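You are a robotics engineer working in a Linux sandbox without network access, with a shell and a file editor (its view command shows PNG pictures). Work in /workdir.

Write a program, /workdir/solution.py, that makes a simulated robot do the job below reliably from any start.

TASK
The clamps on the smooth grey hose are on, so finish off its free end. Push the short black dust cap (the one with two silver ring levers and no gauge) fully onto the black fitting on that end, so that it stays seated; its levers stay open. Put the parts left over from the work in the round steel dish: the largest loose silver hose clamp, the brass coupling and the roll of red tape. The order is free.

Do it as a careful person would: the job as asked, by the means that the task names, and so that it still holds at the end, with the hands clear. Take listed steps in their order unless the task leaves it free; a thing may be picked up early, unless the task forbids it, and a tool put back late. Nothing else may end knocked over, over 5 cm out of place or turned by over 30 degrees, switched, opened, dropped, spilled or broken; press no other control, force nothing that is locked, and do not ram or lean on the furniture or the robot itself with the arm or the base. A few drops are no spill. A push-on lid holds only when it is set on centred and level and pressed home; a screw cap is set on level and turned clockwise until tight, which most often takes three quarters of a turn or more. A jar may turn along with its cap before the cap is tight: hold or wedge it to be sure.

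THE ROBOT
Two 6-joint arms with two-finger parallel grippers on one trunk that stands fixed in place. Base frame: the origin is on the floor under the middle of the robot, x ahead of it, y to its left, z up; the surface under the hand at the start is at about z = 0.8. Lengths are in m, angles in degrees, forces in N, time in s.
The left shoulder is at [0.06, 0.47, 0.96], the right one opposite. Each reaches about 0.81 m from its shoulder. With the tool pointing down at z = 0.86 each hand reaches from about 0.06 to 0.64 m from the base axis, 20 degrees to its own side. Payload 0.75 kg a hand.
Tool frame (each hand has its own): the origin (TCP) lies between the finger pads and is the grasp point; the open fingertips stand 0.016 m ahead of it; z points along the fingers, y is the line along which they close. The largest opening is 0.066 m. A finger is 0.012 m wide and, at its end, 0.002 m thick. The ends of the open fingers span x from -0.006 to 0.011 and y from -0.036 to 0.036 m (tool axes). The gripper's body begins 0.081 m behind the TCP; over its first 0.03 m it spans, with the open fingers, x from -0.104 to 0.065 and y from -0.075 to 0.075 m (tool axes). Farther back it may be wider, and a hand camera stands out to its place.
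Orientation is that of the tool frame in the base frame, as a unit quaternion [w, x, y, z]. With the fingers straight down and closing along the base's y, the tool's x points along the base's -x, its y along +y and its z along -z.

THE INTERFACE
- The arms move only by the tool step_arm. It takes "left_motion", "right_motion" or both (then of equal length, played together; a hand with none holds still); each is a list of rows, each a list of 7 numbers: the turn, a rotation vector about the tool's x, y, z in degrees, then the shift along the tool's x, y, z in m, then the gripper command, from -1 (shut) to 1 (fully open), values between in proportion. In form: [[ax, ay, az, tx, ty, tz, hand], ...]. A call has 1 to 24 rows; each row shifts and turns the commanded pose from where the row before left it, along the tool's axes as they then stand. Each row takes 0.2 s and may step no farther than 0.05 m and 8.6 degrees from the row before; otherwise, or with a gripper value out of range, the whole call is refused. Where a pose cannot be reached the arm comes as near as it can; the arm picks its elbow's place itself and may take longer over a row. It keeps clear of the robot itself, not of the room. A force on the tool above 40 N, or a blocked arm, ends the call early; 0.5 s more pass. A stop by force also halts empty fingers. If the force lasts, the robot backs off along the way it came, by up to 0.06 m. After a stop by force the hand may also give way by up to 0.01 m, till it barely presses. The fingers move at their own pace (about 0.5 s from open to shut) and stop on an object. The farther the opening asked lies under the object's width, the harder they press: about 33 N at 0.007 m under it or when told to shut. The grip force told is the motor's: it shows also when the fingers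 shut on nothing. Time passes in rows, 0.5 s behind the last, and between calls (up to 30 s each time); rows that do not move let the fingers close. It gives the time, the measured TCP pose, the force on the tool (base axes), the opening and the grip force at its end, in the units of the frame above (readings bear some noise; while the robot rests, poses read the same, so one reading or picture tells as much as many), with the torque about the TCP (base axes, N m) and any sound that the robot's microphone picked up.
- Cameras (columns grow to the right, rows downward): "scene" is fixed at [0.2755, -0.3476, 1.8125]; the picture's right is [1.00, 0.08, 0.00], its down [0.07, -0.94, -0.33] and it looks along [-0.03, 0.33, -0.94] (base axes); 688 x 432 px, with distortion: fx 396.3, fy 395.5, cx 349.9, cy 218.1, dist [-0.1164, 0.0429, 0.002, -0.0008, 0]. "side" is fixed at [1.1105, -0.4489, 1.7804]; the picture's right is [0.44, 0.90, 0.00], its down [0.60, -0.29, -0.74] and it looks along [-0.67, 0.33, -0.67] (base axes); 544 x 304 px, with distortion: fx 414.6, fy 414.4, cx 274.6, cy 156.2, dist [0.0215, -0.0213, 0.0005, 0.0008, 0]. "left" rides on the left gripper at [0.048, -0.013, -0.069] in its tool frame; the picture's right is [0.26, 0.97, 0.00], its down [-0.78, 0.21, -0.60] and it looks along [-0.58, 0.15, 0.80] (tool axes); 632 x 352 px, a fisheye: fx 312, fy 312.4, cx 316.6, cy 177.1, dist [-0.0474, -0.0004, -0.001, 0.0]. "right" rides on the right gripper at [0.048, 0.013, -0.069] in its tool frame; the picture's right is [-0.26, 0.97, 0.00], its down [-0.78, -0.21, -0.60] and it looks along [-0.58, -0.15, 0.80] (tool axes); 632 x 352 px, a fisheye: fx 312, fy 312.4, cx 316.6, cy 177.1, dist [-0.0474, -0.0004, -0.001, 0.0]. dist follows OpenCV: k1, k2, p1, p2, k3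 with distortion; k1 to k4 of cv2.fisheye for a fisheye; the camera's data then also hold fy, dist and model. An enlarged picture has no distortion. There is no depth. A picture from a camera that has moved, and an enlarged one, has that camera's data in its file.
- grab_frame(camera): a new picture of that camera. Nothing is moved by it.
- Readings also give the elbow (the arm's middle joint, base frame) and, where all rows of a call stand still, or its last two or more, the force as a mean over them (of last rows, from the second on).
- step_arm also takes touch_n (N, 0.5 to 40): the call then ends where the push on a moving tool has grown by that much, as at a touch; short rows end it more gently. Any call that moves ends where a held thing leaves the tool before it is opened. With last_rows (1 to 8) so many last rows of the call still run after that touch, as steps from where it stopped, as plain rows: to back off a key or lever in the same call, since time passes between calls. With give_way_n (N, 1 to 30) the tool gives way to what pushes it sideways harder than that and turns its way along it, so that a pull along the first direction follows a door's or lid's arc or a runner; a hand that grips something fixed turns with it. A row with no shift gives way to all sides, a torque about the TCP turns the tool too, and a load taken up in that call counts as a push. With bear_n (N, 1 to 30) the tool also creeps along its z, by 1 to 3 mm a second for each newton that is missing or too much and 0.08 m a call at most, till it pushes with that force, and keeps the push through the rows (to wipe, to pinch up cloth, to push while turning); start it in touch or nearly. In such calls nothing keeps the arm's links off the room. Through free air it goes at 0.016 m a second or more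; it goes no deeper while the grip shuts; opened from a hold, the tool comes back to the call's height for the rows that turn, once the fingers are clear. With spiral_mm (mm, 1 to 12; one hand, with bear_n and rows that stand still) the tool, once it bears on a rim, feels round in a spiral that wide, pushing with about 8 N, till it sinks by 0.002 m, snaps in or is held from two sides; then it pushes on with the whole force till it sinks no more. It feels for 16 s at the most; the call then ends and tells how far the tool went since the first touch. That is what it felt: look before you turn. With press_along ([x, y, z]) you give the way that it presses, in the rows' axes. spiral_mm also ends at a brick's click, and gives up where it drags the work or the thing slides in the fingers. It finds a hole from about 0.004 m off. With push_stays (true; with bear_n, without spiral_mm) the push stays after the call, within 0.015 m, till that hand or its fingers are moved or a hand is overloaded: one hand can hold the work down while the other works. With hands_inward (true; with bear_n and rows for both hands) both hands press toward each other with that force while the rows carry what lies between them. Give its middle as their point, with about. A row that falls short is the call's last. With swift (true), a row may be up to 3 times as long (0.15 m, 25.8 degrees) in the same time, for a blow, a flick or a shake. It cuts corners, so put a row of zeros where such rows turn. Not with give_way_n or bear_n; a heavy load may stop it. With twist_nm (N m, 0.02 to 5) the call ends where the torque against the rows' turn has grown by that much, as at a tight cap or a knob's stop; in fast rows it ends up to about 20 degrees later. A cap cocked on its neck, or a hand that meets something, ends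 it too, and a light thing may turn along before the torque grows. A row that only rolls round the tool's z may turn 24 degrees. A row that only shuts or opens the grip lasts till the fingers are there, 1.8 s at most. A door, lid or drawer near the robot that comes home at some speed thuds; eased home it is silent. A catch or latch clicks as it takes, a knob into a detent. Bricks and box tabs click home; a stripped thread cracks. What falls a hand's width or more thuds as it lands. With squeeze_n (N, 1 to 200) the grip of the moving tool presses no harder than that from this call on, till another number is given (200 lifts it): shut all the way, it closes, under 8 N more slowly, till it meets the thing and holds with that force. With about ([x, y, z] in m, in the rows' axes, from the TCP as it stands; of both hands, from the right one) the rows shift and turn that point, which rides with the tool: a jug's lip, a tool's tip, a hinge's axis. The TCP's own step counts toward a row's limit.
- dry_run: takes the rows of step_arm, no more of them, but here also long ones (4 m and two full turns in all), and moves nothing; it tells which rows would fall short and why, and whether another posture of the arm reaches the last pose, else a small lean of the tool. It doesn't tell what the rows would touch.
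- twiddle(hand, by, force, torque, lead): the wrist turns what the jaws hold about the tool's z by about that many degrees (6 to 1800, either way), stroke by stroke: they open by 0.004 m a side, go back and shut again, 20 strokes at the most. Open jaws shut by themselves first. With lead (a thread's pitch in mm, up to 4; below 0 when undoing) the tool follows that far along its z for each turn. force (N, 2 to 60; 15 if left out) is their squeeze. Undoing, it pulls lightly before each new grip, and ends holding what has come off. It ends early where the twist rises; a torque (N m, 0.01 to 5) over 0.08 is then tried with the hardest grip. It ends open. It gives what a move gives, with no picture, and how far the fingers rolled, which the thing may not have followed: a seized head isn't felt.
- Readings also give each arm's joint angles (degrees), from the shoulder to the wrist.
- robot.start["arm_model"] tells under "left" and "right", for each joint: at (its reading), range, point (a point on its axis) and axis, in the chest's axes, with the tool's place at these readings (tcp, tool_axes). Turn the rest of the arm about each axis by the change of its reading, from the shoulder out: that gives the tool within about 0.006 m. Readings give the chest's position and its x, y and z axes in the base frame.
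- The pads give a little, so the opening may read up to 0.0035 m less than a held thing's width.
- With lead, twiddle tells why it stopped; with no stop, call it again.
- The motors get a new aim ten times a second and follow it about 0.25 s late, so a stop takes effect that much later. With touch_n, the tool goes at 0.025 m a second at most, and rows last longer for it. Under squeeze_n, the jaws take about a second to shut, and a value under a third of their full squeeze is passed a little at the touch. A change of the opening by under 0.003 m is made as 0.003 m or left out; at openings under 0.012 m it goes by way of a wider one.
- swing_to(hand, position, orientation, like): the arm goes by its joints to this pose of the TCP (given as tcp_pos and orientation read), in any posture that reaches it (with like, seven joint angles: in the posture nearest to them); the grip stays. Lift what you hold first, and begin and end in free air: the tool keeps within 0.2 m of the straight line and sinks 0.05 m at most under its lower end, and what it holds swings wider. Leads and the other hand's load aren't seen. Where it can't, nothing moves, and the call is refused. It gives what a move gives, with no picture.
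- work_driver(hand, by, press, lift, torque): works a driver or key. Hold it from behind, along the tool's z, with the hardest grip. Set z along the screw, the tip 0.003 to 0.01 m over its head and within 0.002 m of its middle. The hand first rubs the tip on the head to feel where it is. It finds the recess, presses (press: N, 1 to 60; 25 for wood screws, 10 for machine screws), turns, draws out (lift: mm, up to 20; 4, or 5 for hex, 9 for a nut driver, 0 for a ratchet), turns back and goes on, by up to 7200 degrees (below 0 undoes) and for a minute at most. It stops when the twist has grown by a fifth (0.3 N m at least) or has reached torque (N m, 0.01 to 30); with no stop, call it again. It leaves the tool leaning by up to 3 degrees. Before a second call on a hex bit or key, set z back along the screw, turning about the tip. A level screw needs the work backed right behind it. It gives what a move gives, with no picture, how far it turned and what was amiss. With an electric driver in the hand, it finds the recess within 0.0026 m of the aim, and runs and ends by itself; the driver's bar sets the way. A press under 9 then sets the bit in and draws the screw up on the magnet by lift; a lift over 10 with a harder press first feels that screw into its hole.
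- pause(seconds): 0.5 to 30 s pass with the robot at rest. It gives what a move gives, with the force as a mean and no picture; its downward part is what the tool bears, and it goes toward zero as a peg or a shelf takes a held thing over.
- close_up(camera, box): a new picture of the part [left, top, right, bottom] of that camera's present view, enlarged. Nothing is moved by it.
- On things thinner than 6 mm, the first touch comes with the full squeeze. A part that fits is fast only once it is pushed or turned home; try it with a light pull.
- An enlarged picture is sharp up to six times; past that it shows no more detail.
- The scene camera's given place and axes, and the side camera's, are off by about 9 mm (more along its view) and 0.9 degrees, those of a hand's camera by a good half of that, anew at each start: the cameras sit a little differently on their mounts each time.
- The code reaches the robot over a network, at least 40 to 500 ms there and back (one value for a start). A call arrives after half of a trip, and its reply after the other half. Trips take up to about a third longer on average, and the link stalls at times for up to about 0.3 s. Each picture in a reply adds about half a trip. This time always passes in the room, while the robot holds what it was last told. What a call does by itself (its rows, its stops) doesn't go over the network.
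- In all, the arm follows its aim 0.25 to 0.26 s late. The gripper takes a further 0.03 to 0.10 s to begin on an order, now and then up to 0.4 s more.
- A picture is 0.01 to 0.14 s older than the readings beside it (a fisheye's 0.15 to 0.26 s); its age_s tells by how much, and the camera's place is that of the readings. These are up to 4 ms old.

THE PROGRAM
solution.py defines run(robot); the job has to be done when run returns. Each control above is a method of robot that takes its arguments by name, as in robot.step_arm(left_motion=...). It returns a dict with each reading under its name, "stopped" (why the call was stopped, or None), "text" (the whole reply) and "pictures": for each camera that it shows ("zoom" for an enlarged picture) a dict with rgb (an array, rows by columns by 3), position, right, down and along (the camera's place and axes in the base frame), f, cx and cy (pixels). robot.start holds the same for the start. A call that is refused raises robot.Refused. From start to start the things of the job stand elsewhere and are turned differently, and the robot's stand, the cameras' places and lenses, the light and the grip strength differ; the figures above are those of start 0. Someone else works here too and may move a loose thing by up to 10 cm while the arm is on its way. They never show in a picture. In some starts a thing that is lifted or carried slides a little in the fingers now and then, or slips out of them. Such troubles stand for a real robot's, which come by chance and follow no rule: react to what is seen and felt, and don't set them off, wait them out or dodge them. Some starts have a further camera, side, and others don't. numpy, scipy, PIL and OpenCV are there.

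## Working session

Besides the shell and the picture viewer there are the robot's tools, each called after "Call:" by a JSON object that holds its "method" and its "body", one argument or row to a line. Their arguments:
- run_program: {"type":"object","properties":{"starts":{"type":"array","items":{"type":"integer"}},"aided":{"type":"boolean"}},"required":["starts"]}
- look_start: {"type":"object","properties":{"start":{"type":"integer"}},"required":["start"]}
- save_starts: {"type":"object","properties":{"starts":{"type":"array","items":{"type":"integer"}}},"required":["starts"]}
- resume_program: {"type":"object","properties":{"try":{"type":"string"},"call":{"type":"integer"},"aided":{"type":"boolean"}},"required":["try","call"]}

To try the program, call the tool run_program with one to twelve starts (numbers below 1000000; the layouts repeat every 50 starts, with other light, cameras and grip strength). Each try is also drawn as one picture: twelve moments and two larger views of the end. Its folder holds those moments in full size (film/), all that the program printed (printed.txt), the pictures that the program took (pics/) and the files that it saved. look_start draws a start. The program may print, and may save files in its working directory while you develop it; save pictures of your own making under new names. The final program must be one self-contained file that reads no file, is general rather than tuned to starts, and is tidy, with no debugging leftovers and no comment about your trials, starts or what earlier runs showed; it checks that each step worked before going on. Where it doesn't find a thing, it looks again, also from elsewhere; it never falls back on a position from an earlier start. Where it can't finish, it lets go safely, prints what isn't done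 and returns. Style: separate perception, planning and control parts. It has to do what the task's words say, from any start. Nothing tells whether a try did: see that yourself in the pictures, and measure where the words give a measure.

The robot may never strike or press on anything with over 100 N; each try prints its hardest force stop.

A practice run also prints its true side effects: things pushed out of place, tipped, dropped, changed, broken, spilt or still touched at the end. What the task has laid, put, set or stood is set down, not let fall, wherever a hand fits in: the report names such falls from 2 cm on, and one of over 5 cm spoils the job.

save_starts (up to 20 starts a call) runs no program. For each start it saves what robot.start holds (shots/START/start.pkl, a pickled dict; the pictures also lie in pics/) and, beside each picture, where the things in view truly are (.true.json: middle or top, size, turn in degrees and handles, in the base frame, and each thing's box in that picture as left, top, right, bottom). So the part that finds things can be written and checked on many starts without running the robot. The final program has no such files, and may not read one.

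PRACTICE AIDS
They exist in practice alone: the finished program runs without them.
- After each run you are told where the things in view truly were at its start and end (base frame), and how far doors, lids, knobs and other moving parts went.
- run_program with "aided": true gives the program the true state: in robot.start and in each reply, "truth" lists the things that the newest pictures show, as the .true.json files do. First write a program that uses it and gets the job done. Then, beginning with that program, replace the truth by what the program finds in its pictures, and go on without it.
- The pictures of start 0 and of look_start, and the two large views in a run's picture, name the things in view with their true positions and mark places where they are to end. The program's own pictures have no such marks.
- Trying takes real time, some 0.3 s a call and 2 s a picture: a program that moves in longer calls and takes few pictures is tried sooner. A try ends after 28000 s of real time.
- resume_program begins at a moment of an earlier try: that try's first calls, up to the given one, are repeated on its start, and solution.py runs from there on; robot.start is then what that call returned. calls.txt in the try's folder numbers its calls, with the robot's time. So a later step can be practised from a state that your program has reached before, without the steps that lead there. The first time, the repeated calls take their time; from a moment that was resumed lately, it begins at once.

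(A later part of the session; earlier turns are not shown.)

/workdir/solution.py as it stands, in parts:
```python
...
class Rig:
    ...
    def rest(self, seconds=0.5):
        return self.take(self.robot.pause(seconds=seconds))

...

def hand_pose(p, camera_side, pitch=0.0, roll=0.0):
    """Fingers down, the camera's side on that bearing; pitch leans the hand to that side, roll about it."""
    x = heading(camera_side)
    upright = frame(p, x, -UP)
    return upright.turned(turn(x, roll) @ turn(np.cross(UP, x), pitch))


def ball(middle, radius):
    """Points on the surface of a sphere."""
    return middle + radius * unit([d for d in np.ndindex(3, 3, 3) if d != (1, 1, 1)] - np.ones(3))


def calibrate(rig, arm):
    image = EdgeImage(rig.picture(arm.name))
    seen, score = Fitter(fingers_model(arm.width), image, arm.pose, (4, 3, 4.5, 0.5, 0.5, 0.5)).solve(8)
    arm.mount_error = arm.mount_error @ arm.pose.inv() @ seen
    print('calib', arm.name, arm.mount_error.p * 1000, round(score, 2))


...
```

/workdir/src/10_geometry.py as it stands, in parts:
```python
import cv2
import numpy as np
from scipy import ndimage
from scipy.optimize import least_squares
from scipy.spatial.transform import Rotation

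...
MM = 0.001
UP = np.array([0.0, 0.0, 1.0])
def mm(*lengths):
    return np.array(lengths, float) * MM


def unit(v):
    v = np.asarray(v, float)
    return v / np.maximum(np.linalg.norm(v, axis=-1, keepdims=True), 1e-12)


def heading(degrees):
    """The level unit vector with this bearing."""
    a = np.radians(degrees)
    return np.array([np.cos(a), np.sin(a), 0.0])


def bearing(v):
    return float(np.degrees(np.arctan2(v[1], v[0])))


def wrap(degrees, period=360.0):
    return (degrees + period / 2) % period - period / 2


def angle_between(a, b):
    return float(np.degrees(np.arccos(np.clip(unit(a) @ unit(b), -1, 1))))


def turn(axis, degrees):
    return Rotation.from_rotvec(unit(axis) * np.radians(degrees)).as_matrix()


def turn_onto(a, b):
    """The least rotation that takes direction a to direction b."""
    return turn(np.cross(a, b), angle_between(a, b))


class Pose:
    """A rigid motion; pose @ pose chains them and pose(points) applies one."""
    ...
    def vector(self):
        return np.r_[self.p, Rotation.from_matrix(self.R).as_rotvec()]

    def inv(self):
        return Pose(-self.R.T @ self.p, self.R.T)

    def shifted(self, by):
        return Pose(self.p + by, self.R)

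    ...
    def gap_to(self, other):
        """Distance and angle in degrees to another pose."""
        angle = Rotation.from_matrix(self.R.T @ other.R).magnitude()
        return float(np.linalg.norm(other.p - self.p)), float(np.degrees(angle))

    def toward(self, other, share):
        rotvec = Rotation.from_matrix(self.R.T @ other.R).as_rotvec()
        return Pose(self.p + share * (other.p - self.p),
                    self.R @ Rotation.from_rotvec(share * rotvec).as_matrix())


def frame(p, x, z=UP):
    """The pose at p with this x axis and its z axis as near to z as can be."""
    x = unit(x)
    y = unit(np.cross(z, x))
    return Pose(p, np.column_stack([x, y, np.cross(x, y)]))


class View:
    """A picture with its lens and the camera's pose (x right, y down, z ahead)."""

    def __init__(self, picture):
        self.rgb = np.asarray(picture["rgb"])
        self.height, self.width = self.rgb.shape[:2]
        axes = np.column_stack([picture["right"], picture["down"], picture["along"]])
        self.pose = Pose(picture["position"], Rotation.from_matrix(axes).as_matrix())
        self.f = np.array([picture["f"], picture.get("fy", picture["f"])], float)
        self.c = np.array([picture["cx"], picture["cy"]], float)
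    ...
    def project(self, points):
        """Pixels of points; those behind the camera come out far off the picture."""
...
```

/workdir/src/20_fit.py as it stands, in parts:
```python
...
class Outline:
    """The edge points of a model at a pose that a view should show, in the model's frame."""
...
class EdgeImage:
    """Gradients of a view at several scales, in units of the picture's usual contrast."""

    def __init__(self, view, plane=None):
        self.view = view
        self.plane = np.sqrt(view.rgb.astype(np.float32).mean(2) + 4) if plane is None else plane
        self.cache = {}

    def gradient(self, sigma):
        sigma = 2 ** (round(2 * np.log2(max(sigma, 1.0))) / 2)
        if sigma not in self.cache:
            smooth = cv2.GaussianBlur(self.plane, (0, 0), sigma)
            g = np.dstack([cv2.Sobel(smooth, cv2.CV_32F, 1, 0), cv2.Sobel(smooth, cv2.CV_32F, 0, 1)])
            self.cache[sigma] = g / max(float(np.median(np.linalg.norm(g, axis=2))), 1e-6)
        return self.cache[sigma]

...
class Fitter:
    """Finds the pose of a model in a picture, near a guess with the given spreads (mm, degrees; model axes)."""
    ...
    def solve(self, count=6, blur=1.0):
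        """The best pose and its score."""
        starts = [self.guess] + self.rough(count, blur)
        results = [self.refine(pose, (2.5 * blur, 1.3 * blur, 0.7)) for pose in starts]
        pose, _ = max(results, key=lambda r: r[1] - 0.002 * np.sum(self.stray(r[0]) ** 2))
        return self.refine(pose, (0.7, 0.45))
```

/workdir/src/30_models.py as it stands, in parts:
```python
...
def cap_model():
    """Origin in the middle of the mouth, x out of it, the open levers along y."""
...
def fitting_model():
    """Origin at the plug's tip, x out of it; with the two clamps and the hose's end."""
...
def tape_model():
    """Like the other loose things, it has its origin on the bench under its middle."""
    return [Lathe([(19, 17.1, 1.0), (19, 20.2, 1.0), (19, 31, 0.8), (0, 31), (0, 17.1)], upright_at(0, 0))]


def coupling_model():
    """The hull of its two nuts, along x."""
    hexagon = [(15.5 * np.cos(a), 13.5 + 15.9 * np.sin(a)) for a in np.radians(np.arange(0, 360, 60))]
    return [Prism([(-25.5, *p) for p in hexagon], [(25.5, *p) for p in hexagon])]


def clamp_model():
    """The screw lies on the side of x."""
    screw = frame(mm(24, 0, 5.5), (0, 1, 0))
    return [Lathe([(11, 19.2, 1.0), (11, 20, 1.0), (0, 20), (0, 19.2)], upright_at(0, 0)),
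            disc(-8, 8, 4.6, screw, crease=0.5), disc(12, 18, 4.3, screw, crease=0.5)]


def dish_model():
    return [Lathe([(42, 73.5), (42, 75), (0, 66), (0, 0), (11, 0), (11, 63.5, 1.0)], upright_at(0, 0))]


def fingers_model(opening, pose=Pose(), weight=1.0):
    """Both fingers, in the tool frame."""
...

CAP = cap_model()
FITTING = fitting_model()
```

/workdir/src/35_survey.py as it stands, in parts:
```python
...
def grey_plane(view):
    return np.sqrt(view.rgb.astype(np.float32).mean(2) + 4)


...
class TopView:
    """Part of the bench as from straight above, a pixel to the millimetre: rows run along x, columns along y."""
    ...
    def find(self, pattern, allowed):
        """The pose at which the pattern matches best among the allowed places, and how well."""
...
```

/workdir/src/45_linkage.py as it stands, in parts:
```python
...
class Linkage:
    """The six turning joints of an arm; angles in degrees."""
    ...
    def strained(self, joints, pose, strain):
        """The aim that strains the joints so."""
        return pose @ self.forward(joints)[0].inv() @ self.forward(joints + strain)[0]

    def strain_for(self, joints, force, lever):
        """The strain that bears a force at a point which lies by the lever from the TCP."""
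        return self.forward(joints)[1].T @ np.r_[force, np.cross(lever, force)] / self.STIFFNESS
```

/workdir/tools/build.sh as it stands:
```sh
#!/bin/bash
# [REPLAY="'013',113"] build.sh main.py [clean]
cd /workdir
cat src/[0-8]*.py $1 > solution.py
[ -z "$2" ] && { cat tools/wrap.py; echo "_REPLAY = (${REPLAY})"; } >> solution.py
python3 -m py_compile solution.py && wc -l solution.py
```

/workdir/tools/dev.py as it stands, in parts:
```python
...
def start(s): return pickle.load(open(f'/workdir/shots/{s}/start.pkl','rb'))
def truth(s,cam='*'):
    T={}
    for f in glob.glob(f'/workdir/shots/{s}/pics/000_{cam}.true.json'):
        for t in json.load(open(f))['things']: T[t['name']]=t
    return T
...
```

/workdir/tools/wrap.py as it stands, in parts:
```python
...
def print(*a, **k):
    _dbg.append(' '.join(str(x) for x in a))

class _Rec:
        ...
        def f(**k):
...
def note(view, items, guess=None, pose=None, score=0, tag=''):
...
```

View /workdir/v/a.png

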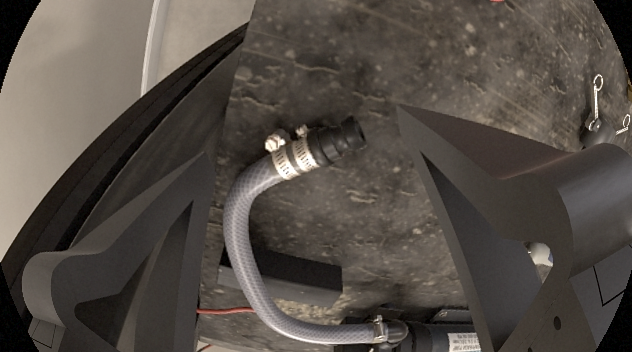

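```bash
cd /workdir; python3 - <<'E'
s=open('src/10_geometry.py').read()
s=s.replace('''class View:
''','''def hand_pose(p, camera_side, pitch=0.0, roll=0.0):
    """Fingers down, the camera's side on that bearing; pitch leans the hand to that side, roll about it."""
    x = heading(camera_side)
    return frame(p, x, -UP).turned(turn(x, roll) @ turn(np.cross(UP, x), pitch))


def ball(middle, radius):
    """Points on the surface of a sphere."""
    return middle + radius * unit([d for d in np.ndindex(3, 3, 3) if d != (1, 1, 1)] - np.ones(3))


def apart(a, b):
    """The level distance between points."""
    return np.linalg.norm((np.asarray(a) - b)[..., :2], axis=-1)


class View:
''')
open('src/10_geometry.py','w').write(s)
s=open('src/20_fit.py').read()
s=s.replace('''    def __init__(self, view, plane=None):
        self.view = view
        self.plane = np.sqrt(view.rgb.astype(np.float32).mean(2) + 4) if plane is None else plane
        self.cache = {}
''','''    def __init__(self, view, plane):
        self.view, self.plane, self.cache = view, plane, {}
''').replace("2))), 1e-6)\n        return self.cache","2))), 1e-3)\n        return self.cache")
open('src/20_fit.py','w').write(s)
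s=open('src/30_models.py').read()
s=s[:s.index("\n\nCAP = cap_model()")]
open('src/30_models.py','w').write(s)
E
cat > src/38_kinds.py <<'E'


@dataclass(eq=False)
class Kind:
    """A thing of the job. Its footprint lists upright cylinders (x, y, radius, top), in mm."""

    name: str
    parts: list
    looks: Pattern
    footprint: list
    least_match: float
    least_fit: float
    rest: Pose = Pose()
    plane: Callable = grey_plane
    yaw_spread: float = 1.0

    def cylinders(self, pose):
        table = np.array(self.footprint) * MM
        return np.column_stack([pose(table[:, :3] * (1, 1, 0))[:, :2], table[:, 2], BENCH + table[:, 3]])


TAPE = Kind("red tape", tape_model(), TAPE_LOOKS, [(0, 0, 31, 19)], 0.6, 0.35)
COUPLING = Kind("brass coupling", coupling_model(), COUPLING_LOOKS, [(x, 0, 17, 27) for x in (-13, 0, 13)], 0.6, 0.1,
                plane=brass_plane, yaw_spread=7)
CLAMP = Kind("wide clamp", clamp_model(), CLAMP_LOOKS, [(0, 0, 21, 11), (24, -3, 6, 11), (24, 13, 6, 11)], 0.55, 0.33,
             yaw_spread=10)
DISH = Kind("dish", dish_model(), DISH_LOOKS, [(0, 0, 75, 42)], 0.45, 0.3)
CAP = Kind("dust cap", cap_model(), CAP_LOOKS,
           [(-12, 0, 27, 36), (-32, 0, 19, 36)] + [(x, s * y, r, 23) for s in (1, -1)
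                                                   for x, y, r in ((3, 33, 9), (21, 46, 11))],
           0.62, 0.28, rest=Pose(mm(0, 0, 18)), yaw_spread=5)
FITTING = Kind("hose fitting", fitting_model(), FITTING_LOOKS, [(-15, 0, 18, 35), (-50, 0, 26, 45), (-100, 0, 30, 60)],
               0.7, 0.3, rest=frame(mm(0, 0, 21), (1, 0, 0.09)), yaw_spread=6)
LEFTOVERS = (COUPLING, CLAMP, TAPE)
KINDS = (DISH, FITTING, CAP, *LEFTOVERS)
E
cat > src/46_plan.py <<'E'


# ---------------------------------------------------------------------------
# Planning: holds, and places to set things down
# ---------------------------------------------------------------------------

REACH = 0.572  # from shoulder to wrist, with something to spare
DISH_FLOOR = 0.002


def wrist(hand):
    return hand((0, 0, -0.2))


def stretch(arm, hand):
    return float(np.linalg.norm(wrist(hand) - arm.shoulder))


def lean(hand):
    return angle_between(hand.R[:, 2], -UP)


def homeward(arm, point):
    """The bearing from a point to the arm's shoulder."""
    return bearing(arm.shoulder - point) % 360


def twist(arm, hand):
    """How far the camera's side is turned away from the shoulder."""
    return wrap(bearing(turn_onto(hand.R[:, 2], -UP) @ hand.R[:, 0]) - homeward(arm, wrist(hand)))


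def effort(arm, hand):
    """How awkward a pose is for the arm; infinite beyond its reach."""
    far, turned = stretch(arm, hand), abs(twist(arm, hand))
    return np.inf if far > REACH or turned > 135 else turned / 60 + max(far - 0.55, 0) / 0.015


def within_reach(arm, hand):
    """The pose, drawn toward the shoulder as far as the arm needs it."""
    return hand.shifted(heading(homeward(arm, wrist(hand))) * max(stretch(arm, hand) - REACH - 0.01, 0) * 1.05)


def backed(hand, distance):
    return hand @ Pose((0, 0, -distance))


def swing(arm, start, goal, share):
    """A pose between two others, turning the way round that the wrist can go."""
    sides = [homeward(arm, wrist(hand)) + twist(arm, hand) for hand in (start, goal)]
    upright = hand_pose(start.p + share * (goal.p - start.p), sides[0] + share * (sides[1] - sides[0]))
    return upright.turned(turn_onto(-UP, start.R[:, 2] + share * (goal.R[:, 2] - start.R[:, 2])))


def parked(arm):
    return hand_pose((0.29, 0.5 * arm.side, 1.03), 180)


def lookout(arm, point, back=0.05, height=0.14):
    """A pose from which the hand's camera sees a place on the bench."""
    side = homeward(arm, point)
    p = np.r_[point[:2], BENCH + height] + back * heading(side)
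    poses = [hand_pose(p, side, pitch) for pitch in range(0, 25, 4)]
    return within_reach(arm, next((hand for hand in poses if stretch(arm, hand) < REACH), poses[-1]))


def hand_points(opening):
    """The hand's outermost points, in the tool frame."""
    half = opening / 2 / MM
    fingers = [(x, half + 2 + 0.42 * (17 - z), z) for z in (17, 8, -2, -12, -22, -32, -42)
               for x in (-3.2 - 0.34 * (17 - z), 1.8, 6.8 + 0.2 * (17 - z))]
    body = [(64, 30, -56), (64, 0, -56), (28, 75, -81), (-28, 75, -81), (-111, 30, -96)]
    return np.array([(x, s * y, z) for x, y, z in fingers + body for s in (1, -1)]) * MM


def clearance(points, cylinders):
    """How far a set of points keeps from upright cylinders; sets may be stacked."""
    if not len(cylinders):
        return np.ones(points.shape[:-2])
    beside = apart(points[..., None, :2], cylinders[:, :2]) - cylinders[:, 2]
    return np.maximum(beside, points[..., 2:] - cylinders[:, 3]).min((-1, -2))


def footprint_gap(own, cylinders):
    """How far a footprint keeps from upright cylinders; footprints may be stacked."""
    if not len(cylinders):
        return np.ones(own.shape[:-2])
    return (apart(own[..., None, :2], cylinders[:, :2]) - own[..., 2:3] - cylinders[:, 2]).min((-1, -2))


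@dataclass
class Grip:
    """Hand poses in a thing's frame; the opening to come with, and the widths that a good hold reads."""

    holds: list
    opening: float
    widths: tuple


def bench_grip(places, opening, widths, gap, rolls=(0,)):
    """Holds at these (point, camera side), with the finger tips a gap above the bench; in mm."""
    tips = np.array([(x, y, 17) for x in (-3.2, 6.8) for y in (-opening / 2, opening / 2)]) * MM
    holds = []
    for (point, side), pitch, roll in product(places, range(-24, 25, 8), rolls):
        hand = hand_pose(mm(*point), side, pitch, roll)
        holds.append(hand @ Pose((-1.8 * MM, 0, (gap * MM - hand(tips)[:, 2].min()) / hand.R[2, 2])))
    return Grip(holds, opening * MM, mm(*widths))


def cap_grip(leans):
    """Holds on the closed end, behind the levers, at these (camera side, pitch)."""
    holds = [Pose(R=turn((1, 0, 0), roll)) @ hand_pose(mm(-33, 0, 6 + abs(roll) / 8), side, pitch)
             for side, pitch in leans for roll in (0, 8, -8)]
    return Grip(holds, 0.056, mm(31, 41))


GRIPS = {
    TAPE: bench_grip([(24 * heading(side + s * 90) + 12 * UP, side) for side in range(0, 360, 20) for s in (1, -1)],
                     34, (9, 23), 4),
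    COUPLING: bench_grip([((0, 0, 13.5), side) for side in (0, 180)], 50, (19, 38), 3, (0, 10, -10)),
    CLAMP: bench_grip([((0, 0, 6), side + offset) for side in (0, 180) for offset in range(-20, 41, 10)],
                      58, (32, 48), 1.5),
    CAP: cap_grip(product((0, 180), range(-24, 25, 8))),
}
HANDOVER_GRIP = cap_grip([(0, 18), (0, 25)])


def plan_hold(arm, grip, pose, obstacles):
    """The best of a grip's holds for this arm on a thing at this pose; None where none will do."""
    points, best, least = hand_points(grip.opening), None, np.inf
    for hold in grip.holds:
        hand = pose @ hold
        cost = effort(arm, hand) + lean(hand) / 10
        if cost < least:
            room = clearance(hand(points), obstacles)
            cost += max(0.012 - room, 0) / 0.0015 if room > -0.003 else np.inf
            if cost < least:
                best, least = hold, cost
    return best


def resting(kind, held, tilt):
    """The hand that sets a held thing on the level at the origin, with the thing tilted by this rotation."""
    pose = Pose(R=tilt) @ kind.rest
    dip = max(r * MM * np.hypot(*tilt[2, :2]) - tilt[2, :2] @ mm(x, y) for x, y, r, _ in kind.footprint)
    return (pose @ held.inv()).shifted(dip * UP)


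def plan_drop(arm, load, dish, contents, slot):
    """The hand pose that sets a leftover on the dish's floor near a slot, clear of the wall and the contents."""
    level = load.held.inv()
    tilt = turn(np.cross(level.R[:, 2], -UP), max(lean(level) - 10, 0))
    spots = np.array([(x, y, 0) for x, y in product(np.arange(-42, 43, 3), repeat=2) if np.hypot(x, y) < 43]) * MM
    floor, best, least = dish.p + DISH_FLOOR * UP, None, np.inf
    for yaw in range(0, 360, 15):
        hand = Pose((0, 0, BENCH + DISH_FLOOR), turn(UP, yaw)) @ resting(load.kind, load.held, tilt)
        own = load.kind.cylinders(hand @ load.held) + np.c_[spots, spots[:, 2]][:, None]
        points = hand(hand_points(load.width + 0.008)) + spots[:, None]
        height = points[..., 2] - BENCH
        wall = np.maximum(0.059 + 0.34 * height - apart(points, np.zeros(3)), height - 0.048).min(1)
        rim = (0.062 - apart(own[..., :2], np.zeros(2)) - own[..., 2]).min(1)
        room = np.minimum.reduce([wall, rim, clearance(points, contents), footprint_gap(own, contents)])
        costs = apart(spots + (hand @ load.held).p, slot) / 0.004 - np.minimum(room, 0.005) / 0.0005
        goal = hand.shifted(floor - (BENCH + DISH_FLOOR) * UP + spots[costs.argmin()])
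        if costs.min() + effort(arm, goal) < least:
            best, least = goal, costs.min() + effort(arm, goal)
    return best


def plan_relay(giver, taker, load, grip, corners, obstacles):
    """The hand pose that sets a thing on a free part of the bench, among the corners, where the taker can get it."""
    hull = cv2.convexHull(np.float32(corners)[:, :2])
    spots = [np.array([x, y, BENCH]) for x, y in product(np.arange(0.2, 0.56, 0.01), np.arange(-0.3, 0.3, 0.01))
             if cv2.pointPolygonTest(hull, (x, y), False) >= 0]

    def merit(spot):
        room = min(clearance(spot[None], obstacles), 0.06)
        return 3 * room - max(apart(spot, giver.shoulder) - 0.55, apart(spot, taker.shoulder) - 0.6, -0.02)

    level = resting(load.kind, load.held, np.eye(3))
    for spot in sorted(spots, key=merit, reverse=True)[:60]:
        options = []
        for yaw, tip in product(range(0, 360, 15), (0, 10)):
            axis = heading(homeward(giver, spot) + 90 - yaw)
            hand = Pose(spot, turn(UP, yaw)) @ (resting(load.kind, load.held, turn(axis, tip)) if tip else level)
            options.append((effort(giver, hand) + tip / 5, yaw, hand))
        for cost, yaw, hand in sorted(options, key=lambda option: option[0]):
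            pose = Pose(spot, turn(UP, yaw)) @ load.kind.rest
            if (np.isfinite(cost) and lean(hand) < 27
                    and footprint_gap(load.kind.cylinders(pose), obstacles) > 0.012
                    and clearance(hand(hand_points(load.width + 0.016)), obstacles) > 0.008
                    and plan_hold(taker, grip, pose.shifted(0.015 * heading(homeward(taker, spot) + 180)), obstacles)):
                return hand
    return None


# ---------------------------------------------------------------------------
# Planning: the cap and the hose
# ---------------------------------------------------------------------------

SEAT_DEPTH = 0.023
MEETING = frame((0.38, -0.10, 0.94), heading(-62) - 0.15 * UP)
HOSE_HOLD = hand_pose(mm(-44, 0, 9), 180, -10, -12)
HOSE_GRIP = Grip([HOSE_HOLD], 0.055, mm(19, 31))


def end_on(cap):
    """The hold from behind on the cap's closed end, one finger above it and one below."""
    axis = cap.R[:, 0]
    return frame(cap(mm(-31, 0, 0)), np.cross(UP, axis), axis)


def facing(plug, gap):
    """The cap's pose with its mouth this far before the plug's tip."""
    return frame(plug((gap, 0, 0)), -plug.R[:, 0])


def laying_flat(arm, goal):
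    """Poses by which the hand comes from pointing down to pointing outward, within the arm's own plane."""
    out = heading(bearing(goal.p - arm.shoulder))
    upright = hand_pose(arm.shoulder + 0.40 * out + 0.04 * UP, bearing(out) + 90)
    return upright, Pose(arm.shoulder + 0.53 * out + 0.02 * UP, turn(np.cross(out, UP), 82) @ upright.R)


def plan_draw(pusher, hand, plug):
    """Hand poses that lift the hose's end and bend it round, as little as lets the pushing arm seat the cap."""
    side = bearing(plug.R[:, 0]) + 180
    for length in np.arange(0.085, 0.151, 0.005):
        way = length * heading(side + 136 + 150 * max(length - 0.115, 0))
        stages = ((0.05, 0.035, 0, 3, -12), (0.52, 0.04, -10, 15, -5), (1, 0.04, -20, 28, 0), (1, 0.04, -20, 17, 0))
        path = [hand_pose(hand.p + share * way + lift * UP, side + yaw, pitch, roll)
                for share, lift, yaw, pitch, roll in stages]
        lifted = path[-1] @ hand_pose(HOSE_HOLD.p, 180, -6).inv()
        if stretch(pusher, end_on(facing(lifted, -SEAT_DEPTH))) < REACH:
            break
    return path
E
cat > src/50_control.py <<'E'


# ---------------------------------------------------------------------------
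# Control: the arms and cameras
# ---------------------------------------------------------------------------

FULL_OPENING = 0.066


class Mishap(Exception):
    """A step did not work out."""


@dataclass
class Load:
    """What a hand holds: its pose in the tool frame, its width, and the hand poses that it was brought by."""

    kind: Kind
    held: Pose
    width: float
    trail: list


class Arm:
    """What is known of one arm: its readings, the pose that it was last told, its load and where its camera sits."""

    def __init__(self, name, start):
        self.name = name
        self.side = 1 if name == "left" else -1
        chest = Pose(start["chest position"], np.transpose(start["chest axes"]))
        self.linkage = Linkage(start["arm_model"][name], chest)
        self.shoulder = chest((0.06, 0.47 * self.side, 0))
        self.opening, self.load = FULL_OPENING, None
        self.read(start)
        self.aim = self.pose
        self.mount = self.pose.inv() @ View(start["pictures"][name]).pose
        self.mount_error = Pose()

    def read(self, reply):
        w, x, y, z = reply[self.name + "_orientation"]
        self.pose = Pose(reply[self.name + "_tcp_pos"], Rotation.from_quat([x, y, z, w]).as_matrix())
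        self.width = reply[self.name + "_gripper_width"]
        self.joints = np.array(reply[self.name + "_joint angles"])[Linkage.TURNING]

    def strain(self):
        return self.linkage.strain(self.joints, self.pose, self.aim)

    def carried(self):
        return self.pose @ self.load.held

    def fingers(self):
        return [(part, self.pose) for part in fingers_model(self.width)]

    def row(self, a, b):
        step = (a.inv() @ b).vector()
        return [*np.degrees(step[3:]).tolist(), *step[:3].tolist(), 2 * self.opening / FULL_OPENING - 1]


def shares(start, goal, pace):
    """Even shares of a way, in steps of at most the pace and of what a row may turn."""
    distance, angle = start.gap_to(goal)
    count = max(1, int(np.ceil(max(distance / pace, angle / 8.0))))
    return np.arange(1, count + 1) / count


def eased(start, goal):
    """A few small steps to the goal, and a rest there."""
    count = max(3, len(shares(start, goal, 0.015)))
    return [start.toward(goal, (i + 1) / count) for i in range(count)] + [goal] * 2


class Rig:
    """The robot's arms, cameras and microphone, in the base frame."""

    def __init__(self, robot):
        self.robot = robot
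        self.left, self.right = Arm("left", robot.start), Arm("right", robot.start)
        self.arms = {"left": self.left, "right": self.right}
        self.sounds = []

    def other(self, arm):
        return self.left if arm is self.right else self.right

    def ask(self, control, **arguments):
        reply = getattr(self.robot, control)(**arguments)
        self.sounds += re.findall("[a-z]+", str(reply.get("heard", "")))
        if "left_tcp_pos" in reply:
            for arm in self.arms.values():
                arm.read(reply)
        return reply

    def play(self, paths, **options):
        """Plays a list of poses for each of the arms given; tells why the robot stopped, if it did."""
        count = max(len(path) for path in paths.values())
        for first in range(0, count, 24):
            motions, ends = {}, {}
            for arm, path in paths.items():
                poses = [arm.aim] + (path + path[-1:] * count)[first:min(first + 24, count)]
                motions[arm.name + "_motion"] = [arm.row(a, b) for a, b in zip(poses, poses[1:])]
                ends[arm] = poses[-1]
            reply = self.ask("step_arm", **motions, **options)
            short = reply["stopped"] or "out of reach" in reply["text"]
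            for arm in paths:
                arm.aim = arm.pose if short else ends[arm]
            if short:
                return reply["stopped"]
        return None

    def follow(self, paths, **options):
        """Plays paths that nothing should stop, and checks that the hands still have their loads."""
        stopped = self.play(paths, **options)
        for arm in self.arms.values():
            if arm.load and arm.width < 0.5 * arm.load.width:
                name, arm.load = arm.load.kind.name, None
                raise Mishap(f"the {name} slipped out of the {arm.name} hand")
        if stopped:
            raise Mishap(stopped)

    def move(self, arm, *goals, pace=0.035):
        starts = (arm.aim, *goals)
        self.follow({arm: [a.toward(b, share) for a, b in zip(starts, goals) for share in shares(a, b, pace)]})

    def travel(self, goals):
        """Takes arms through free air to their goals, minding which way the wrists turn."""
        paths = {}
        for arm, goal in goals.items():
            marks = [swing(arm, arm.aim, goal, share) for share in (0, 0.5, 1)]
            count = 2 * max(len(shares(a, b, 0.035)) for a, b in zip(marks, marks[1:])) + 1
            paths[arm] = [swing(arm, arm.aim, goal, (i + 1) / count) for i in range(count)]
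        self.follow(paths)

    def lead(self, arm, goal, within=0.002, tries=5):
        """Leads the soft arm on, by what it still lacks, until it reads the goal."""
        for attempt in range(tries):
            distance, angle = arm.pose.gap_to(goal)
            if distance < within and angle < 1.5:
                return
            step = arm.pose.toward(goal, 1.0 if attempt == 0 or distance > 0.005 else 0.7)
            aim = Pose(arm.aim.p + step.p - arm.pose.p, step.R @ arm.pose.R.T @ arm.aim.R)
            ahead, turned = goal.gap_to(aim)
            self.move(arm, goal.toward(aim, min(1.0, 0.035 / (ahead + 1e-9), 8 / (turned + 1e-9))), pace=0.012)

    def set_opening(self, arm, opening):
        if opening != arm.opening:
            arm.opening = float(opening)
            self.follow({arm: [arm.aim] * 3})

    def placed(self, view, camera):
        """Corrects a view's pose for how a hand's camera really sits."""
        if camera in self.arms:
            arm = self.arms[camera]
            view.pose = arm.pose @ arm.mount_error.inv() @ arm.pose.inv() @ view.pose
        return view

    def lens(self, camera):
        """The camera's whole view as it stands now, without a new picture."""
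        view = View(self.robot.start["pictures"][camera])
        if camera in self.arms:
            view.pose = self.arms[camera].pose @ self.arms[camera].mount
        return self.placed(view, camera)

    def fixed_cameras(self):
        return [camera for camera in ("scene", "side") if camera in self.robot.start["pictures"]]

    def picture(self, camera):
        return self.placed(View(self.ask("grab_frame", camera=camera)["pictures"][camera]), camera)

    def close_up(self, camera, points):
        """An enlargement of the square round these points, moved to lie within the camera's picture."""
        lens = self.lens(camera)
        size = np.array([lens.width, lens.height])
        pixels = np.clip(lens.project(points), 0, size)
        low, high = pixels.min(0), pixels.max(0)
        half = int(np.clip((high - low).max() / 2, 30, size.min() // 2))
        u, v = np.clip(np.round((low + high) / 2), half, size - half).astype(int).tolist()
        reply = self.ask("close_up", camera=camera, box=[u - half, v - half, u + half, v + half])
        return self.placed(View(reply["pictures"]["zoom"]), camera)
E
cat > src/55_sight.py <<'E'


# ---------------------------------------------------------------------------
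# Control: looking, and keeping track of where things lie
# ---------------------------------------------------------------------------

class Sight:
    """Takes pictures and keeps the last seen pose of each thing on the bench."""

    TILES = [((0.16, y, BENCH), (0.68, y + 0.46, BENCH)) for y in (-0.46, -0.21, 0.04)]

    def __init__(self, rig):
        self.rig = rig
        self.places = {}

    def calibrate(self, arm):
        """Finds how the hand's camera sits, by the fingers in its picture."""
        view = self.rig.picture(arm.name)
        fitter = Fitter(fingers_model(arm.width), EdgeImage(view, grey_plane(view)), arm.pose,
                        (4, 3, 4.5, 0.5, 0.5, 0.5))
        seen, score = fitter.solve(8)
        if score > 0.2:
            arm.mount_error = arm.mount_error @ arm.pose.inv() @ seen

    def possible(self, kind, points):
        """Whether the thing, still to be dealt with, may be at these points."""
        left, right = (apart(points, arm.shoulder) for arm in (self.rig.left, self.rig.right))
        if kind is FITTING:
            return right < 0.58
        outside = apart(points, self.places[DISH].p) > 0.07 if kind is not DISH and DISH in self.places else True
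        return (np.minimum(left, right) < 0.7) & outside

    def search(self, tops, kinds):
        """Enters the best match of each kind in these top views; gives the kinds not found."""
        for kind in kinds:
            pose, score = max((top.find(kind.looks, partial(self.possible, kind)) for top in tops), key=lambda f: f[1])
            self.places.pop(kind, None)
            if score >= kind.least_match:
                self.places[kind] = pose @ kind.rest
        return [kind for kind in kinds if kind not in self.places]

    def survey(self, camera, kinds):
        """Searches the whole bench with a fixed camera."""
        tops = [TopView(self.rig.close_up(camera, list(product(*zip(low, high)))), low, high)
                for low, high in self.TILES]
        return self.search(tops, kinds)

    def top_view(self, arm, middle, radius):
        hidden = [(pose @ part.pose)(part.corners) for part, pose in arm.fingers() if isinstance(part, Prism)]
        return TopView(self.rig.picture(arm.name), middle - radius, middle + radius, hidden)

    def spot(self, arm, kind):
        """Finds a thing with a hand's camera near where it was last seen, and its neighbours with it."""
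        last = self.places[kind]
        top = self.top_view(arm, last.p, 0.22)

        def near(other, radius):
            pose, score = top.find(other.looks, lambda points: self.possible(other, points)
                                   & (apart(points, self.places[other].p) < radius))
            return pose @ other.rest if score >= other.least_match else None

        found = near(kind, 0.15)
        if found is None:
            raise Mishap(f"the {kind.name} is not where it was seen")
        shift = (found.p - last.p) * (1, 1, 0) * (apart(found.p, last.p) < 0.045)
        self.places = {other: pose.shifted(shift) for other, pose in self.places.items()}
        for other in (CAP, *LEFTOVERS):
            if other is not kind and other in self.places and apart(self.places[other].p, found.p) < 0.14:
                self.places[other] = near(other, 0.05) or self.places[other]
        self.places[kind] = found

    def fit(self, arm, kind, guess, spreads, holder=None, others=()):
        """The pose of a thing near a guess, from an enlarged picture; a holder's fingers are fitted along."""
        parts = kind.parts + (fingers_model(holder.width, holder.load.held.inv()) if holder else [])
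        others = arm.fingers() + [(part, pose) for other, pose in others for part in other.parts]
        for widening in (1, 2):
            spreads = widening * np.array(spreads, float)
            points = guess(Outline(parts, guess, self.rig.lens(arm.name), others).points)[::5]
            if len(points) < 5:
                break
            margin = ball(np.zeros(3), (4 + 1.5 * spreads[:3].max()) * MM)
            view = self.rig.close_up(arm.name, np.concatenate(points[:, None] + margin))
            fitter = Fitter(parts, EdgeImage(view, kind.plane(view)), guess, spreads, others)
            pose, score = fitter.solve(blur=max(1.0, spreads[:3].max() / 6))
            if score >= kind.least_fit:
                return pose
        raise Mishap(f"the {arm.name} hand lost sight of the {kind.name}")

    def refit_load(self, arm, spreads, others=()):
        """Looks how the load sits in the fingers now."""
        arm.load.held = arm.pose.inv() @ self.fit(arm, arm.load.kind, arm.carried(), spreads, others=others)

    def obstacles(self, but):
        cylinders = [kind.cylinders(pose) for kind, pose in self.places.items() if kind is not but]
        return np.concatenate([np.zeros((0, 4))] + cylinders)
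E
cat > src/60_handling.py <<'E'


# ---------------------------------------------------------------------------
# Control: taking things and setting them down
# ---------------------------------------------------------------------------

CARRY_HEIGHT = BENCH + 0.115
SLOTS = {COUPLING: mm(20, 28, 0), CLAMP: mm(22, -30, 0), TAPE: mm(-27, 0, 0)}


class Handler:
    """Finds loose things, takes them off the bench and sets them down."""

    def __init__(self, rig, sight):
        self.rig, self.sight = rig, sight
        self.contents = {}
        self.corners = []

    def rise(self, arm):
        """Draws the hand back along its fingers, and up to where it may travel."""
        if arm.pose.p[2] < CARRY_HEIGHT - 0.02:
            clear = backed(arm.aim, 0.045)
            high = clear.shifted(max(CARRY_HEIGHT - clear.p[2], 0) * UP)
            self.rig.move(arm, within_reach(arm, clear), within_reach(arm, high), pace=0.018)

    def park(self, *arms):
        away = [arm for arm in arms if arm.aim.gap_to(parked(arm))[0] > 0.03]
        for arm in away:
            self.rise(arm)
        if away:
            self.rig.travel({arm: parked(arm) for arm in away})

    def look_round(self, wanted, optional=()):
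        """Surveys the bench; what is wanted and not seen is looked for again from elsewhere."""
        rig, sight = self.rig, self.sight
        self.park(*(arm for arm in rig.arms.values() if not arm.load or arm.load.kind is not CAP))
        missing = [kind for kind in KINDS if kind in wanted or kind in optional]
        for camera in rig.fixed_cameras():
            missing = [kind for kind in sight.survey(camera, missing) if kind in wanted] if missing else []
        for arm, y in product(rig.arms.values(), (0.28, 0.08)):
            if missing and not arm.load:
                middle = np.array([0.4, y * arm.side, BENCH])
                rig.set_opening(arm, FULL_OPENING)
                rig.travel({arm: lookout(arm, middle, 0.09, 0.26)})
                missing = sight.search([sight.top_view(arm, middle, 0.3)], missing)
                self.park(arm)
        self.corners += [pose.p for pose in sight.places.values()]

    def inspect(self, arm, kind):
        """Goes and looks where exactly a thing lies."""
        if kind not in self.sight.places:
            raise Mishap(f"the {kind.name} was not found")
        self.rise(arm)
        self.rig.set_opening(arm, FULL_OPENING)
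        point = self.sight.places[kind].p
        # The hose ends beside a wall, so the hand keeps back from there.
        goal = lookout(arm, point + mm(0, 10, 0), 0.12) if kind is FITTING else lookout(arm, point)
        self.rig.travel({arm: goal})
        self.sight.spot(arm, kind)

    def plan(self, arm, kind, grip):
        return plan_hold(arm, grip, self.sight.places[kind], self.sight.obstacles(but=kind))

    def close_on(self, arm, kind, grip, hold):
        """Comes down on a thing in stages, looking at each, and shuts the fingers on it."""
        pose = self.sight.places[kind]
        for height, spread, tilt in ((0.03, 8, 4), (0.01, 3, 2), (0.0, 3, 2)):
            pose = self.sight.fit(arm, kind, pose, (spread,) * 3 + (tilt, tilt, kind.yaw_spread * tilt / 4))
            self.rig.lead(arm, backed(pose @ hold, height))
        self.rig.set_opening(arm, 0)
        if not grip.widths[0] < arm.width < grip.widths[1]:
            self.rig.set_opening(arm, grip.opening)
            raise Mishap(f"the {arm.name} hand missed the {kind.name}")
        arm.load = Load(kind, arm.pose.inv() @ pose, arm.width, [arm.pose])

    def take(self, arm, kind, grip, hold):
        self.rig.set_opening(arm, grip.opening)
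        self.rig.travel({arm: within_reach(arm, backed(self.sight.places[kind] @ hold, 0.065))})
        self.close_on(arm, kind, grip, hold)
        del self.sight.places[kind]
        self.rise(arm)

    def let_go(self, arm, wider):
        width, arm.load = arm.load.width, None
        self.rig.set_opening(arm, min(width + wider, FULL_OPENING))

    def set_down(self, arm, goal, wider=0.014):
        """Lowers the load until it rests, and leaves it there; gives its pose."""
        self.rig.travel({arm: within_reach(arm, goal.shifted(0.065 * UP))})
        self.rig.lead(arm, goal.shifted(0.02 * UP), 0.003, 3)
        self.rig.lead(arm, goal, 0.003, 3)
        if arm.pose.p[2] > goal.p[2] + 0.025:
            raise Mishap(f"something is under the {arm.load.kind.name}")
        pose = arm.carried()
        self.let_go(arm, wider)
        self.rise(arm)
        return pose

    def put_on_bench(self, arm, goal):
        kind = arm.load.kind
        pose = self.set_down(arm, goal)
        self.sight.places[kind] = frame(np.r_[pose.p[:2], BENCH], pose.R[:, 0] * (1, 1, 0)) @ kind.rest

    def fetch(self, arm, kind, grip):
        """Gets a thing into this hand; where it lies badly for that, the other hand first sets it elsewhere."""
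        helper = self.rig.other(arm)
        if kind not in self.sight.places:
            raise Mishap(f"the {kind.name} was not found")
        for _ in range(4):
            direct = self.plan(arm, kind, grip)
            worker = arm if direct or not self.plan(helper, kind, GRIPS[kind]) else helper
            self.park(self.rig.other(worker))
            self.inspect(worker, kind)
            hold = self.plan(arm, kind, grip) if worker is arm else None
            if hold:
                return self.take(arm, kind, grip, hold)
            hold = self.plan(worker, kind, GRIPS[kind])
            if hold:
                self.take(worker, kind, GRIPS[kind], hold)
                goal = plan_relay(worker, arm, worker.load, grip, self.corners, self.sight.obstacles(but=kind))
                if goal is None:
                    raise Mishap(f"there is no room to pass the {kind.name} on")
                self.put_on_bench(worker, goal.shifted(-0.002 * UP))
        raise Mishap(f"the {kind.name} is out of reach")

    def find_dish(self, arm):
        """Carries the load to the dish and looks where that stands now."""
        sight = self.sight
        for _ in range(3):
            if DISH in sight.places:
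                self.rig.travel({arm: lookout(arm, sight.places[DISH].p, 0.025, 0.15)})
                with suppress(Mishap):
                    sight.places[DISH] = sight.fit(arm, DISH, sight.places[DISH], (18, 18, 6, 2, 2, 1),
                                                   others=[(arm.load.kind, arm.carried())])
                    return sight.places[DISH]
            self.look_round([DISH])
        raise Mishap("the dish was not found")

    def stow(self, kind):
        """Puts a leftover in the dish."""
        arm = self.rig.left
        self.fetch(arm, kind, GRIPS[kind])
        dish = self.find_dish(arm)
        contents = np.concatenate([np.zeros((0, 4))] + [other.cylinders(pose) for other, pose in self.contents.items()])
        goal = plan_drop(arm, arm.load, dish, contents, SLOTS[kind])
        if goal is None:
            raise Mishap("the dish is out of reach")
        self.contents[kind] = self.set_down(arm, goal, 0.01).shifted(-dish.p)
E
cat > src/70_capping.py <<'E'


# ---------------------------------------------------------------------------
# Control: pushing the cap onto the hose's fitting
# ---------------------------------------------------------------------------

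class Capper:
    """The right hand lifts the hose's end and watches; the left pushes the cap onto it."""

    APPROACH_GAPS = mm(28, 21, 15, 10, 6, 3)
    ENTRY_GAPS = mm(-1, -5, -11, -16, -21, -25)
    FORCES = (8, 15, 20, 24, 27, 30, 36, 42)

    def __init__(self, rig, sight, handler):
        self.rig, self.sight, self.handler = rig, sight, handler
        self.left, self.right = rig.left, rig.right
        self.link = Pose()
        self.slack = {}

    def snapped(self):
        """Whether the cap was heard to snap home, and not to pop off since."""
        return [sound for sound in self.rig.sounds if sound in ("snap", "pop")][-1:] == ["snap"]

    def hand_over(self):
        """Takes the cap up with the right hand and passes it, closed end first, to the left."""
        rig, sight, left, right = self.rig, self.sight, self.left, self.right
        self.handler.fetch(right, CAP, HANDOVER_GRIP)
        goal = MEETING @ right.load.held.inv()
        rig.travel({right: goal.turned(turn(MEETING.R[:, 0], np.degrees(np.arcsin(goal.R[2, 1]))), MEETING.p)})
        sight.refit_load(right, (3, 3, 3, 4, 4, 4))
        cap = right.carried()
        upright, flat = laying_flat(left, end_on(cap))
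        rig.set_opening(left, FULL_OPENING)
        rig.travel({left: upright})
        rig.move(left, flat, backed(end_on(cap), 0.09))
        for back, spread, tilt in ((0.045, 10, 5), (0.015, 4, 3), (0.0, 3, 2)):
            cap = sight.fit(left, CAP, cap, (spread,) * 3 + (tilt,) * 3, holder=right)
            rig.lead(left, backed(end_on(cap), back))
        rig.set_opening(left, 0)
        if not HANDOVER_GRIP.widths[0] < left.width < HANDOVER_GRIP.widths[1]:
            raise Mishap("the left hand missed the cap")
        left.load = Load(CAP, left.pose.inv() @ cap, left.width, right.load.trail)
        self.handler.let_go(right, 0.022)
        rig.move(right, backed(right.pose, 0.10), pace=0.015)
        rig.move(left, backed(left.aim, 0.12))
        sight.refit_load(left, (2, 2, 2, 3, 3, 3))

    def take_hose(self):
        self.handler.inspect(self.right, FITTING)
        hand = self.sight.places[FITTING] @ HOSE_HOLD
        self.rig.set_opening(self.right, HOSE_GRIP.opening)
        self.rig.travel({self.right: within_reach(self.right, hand.shifted(mm(-60, 40, 110)))})
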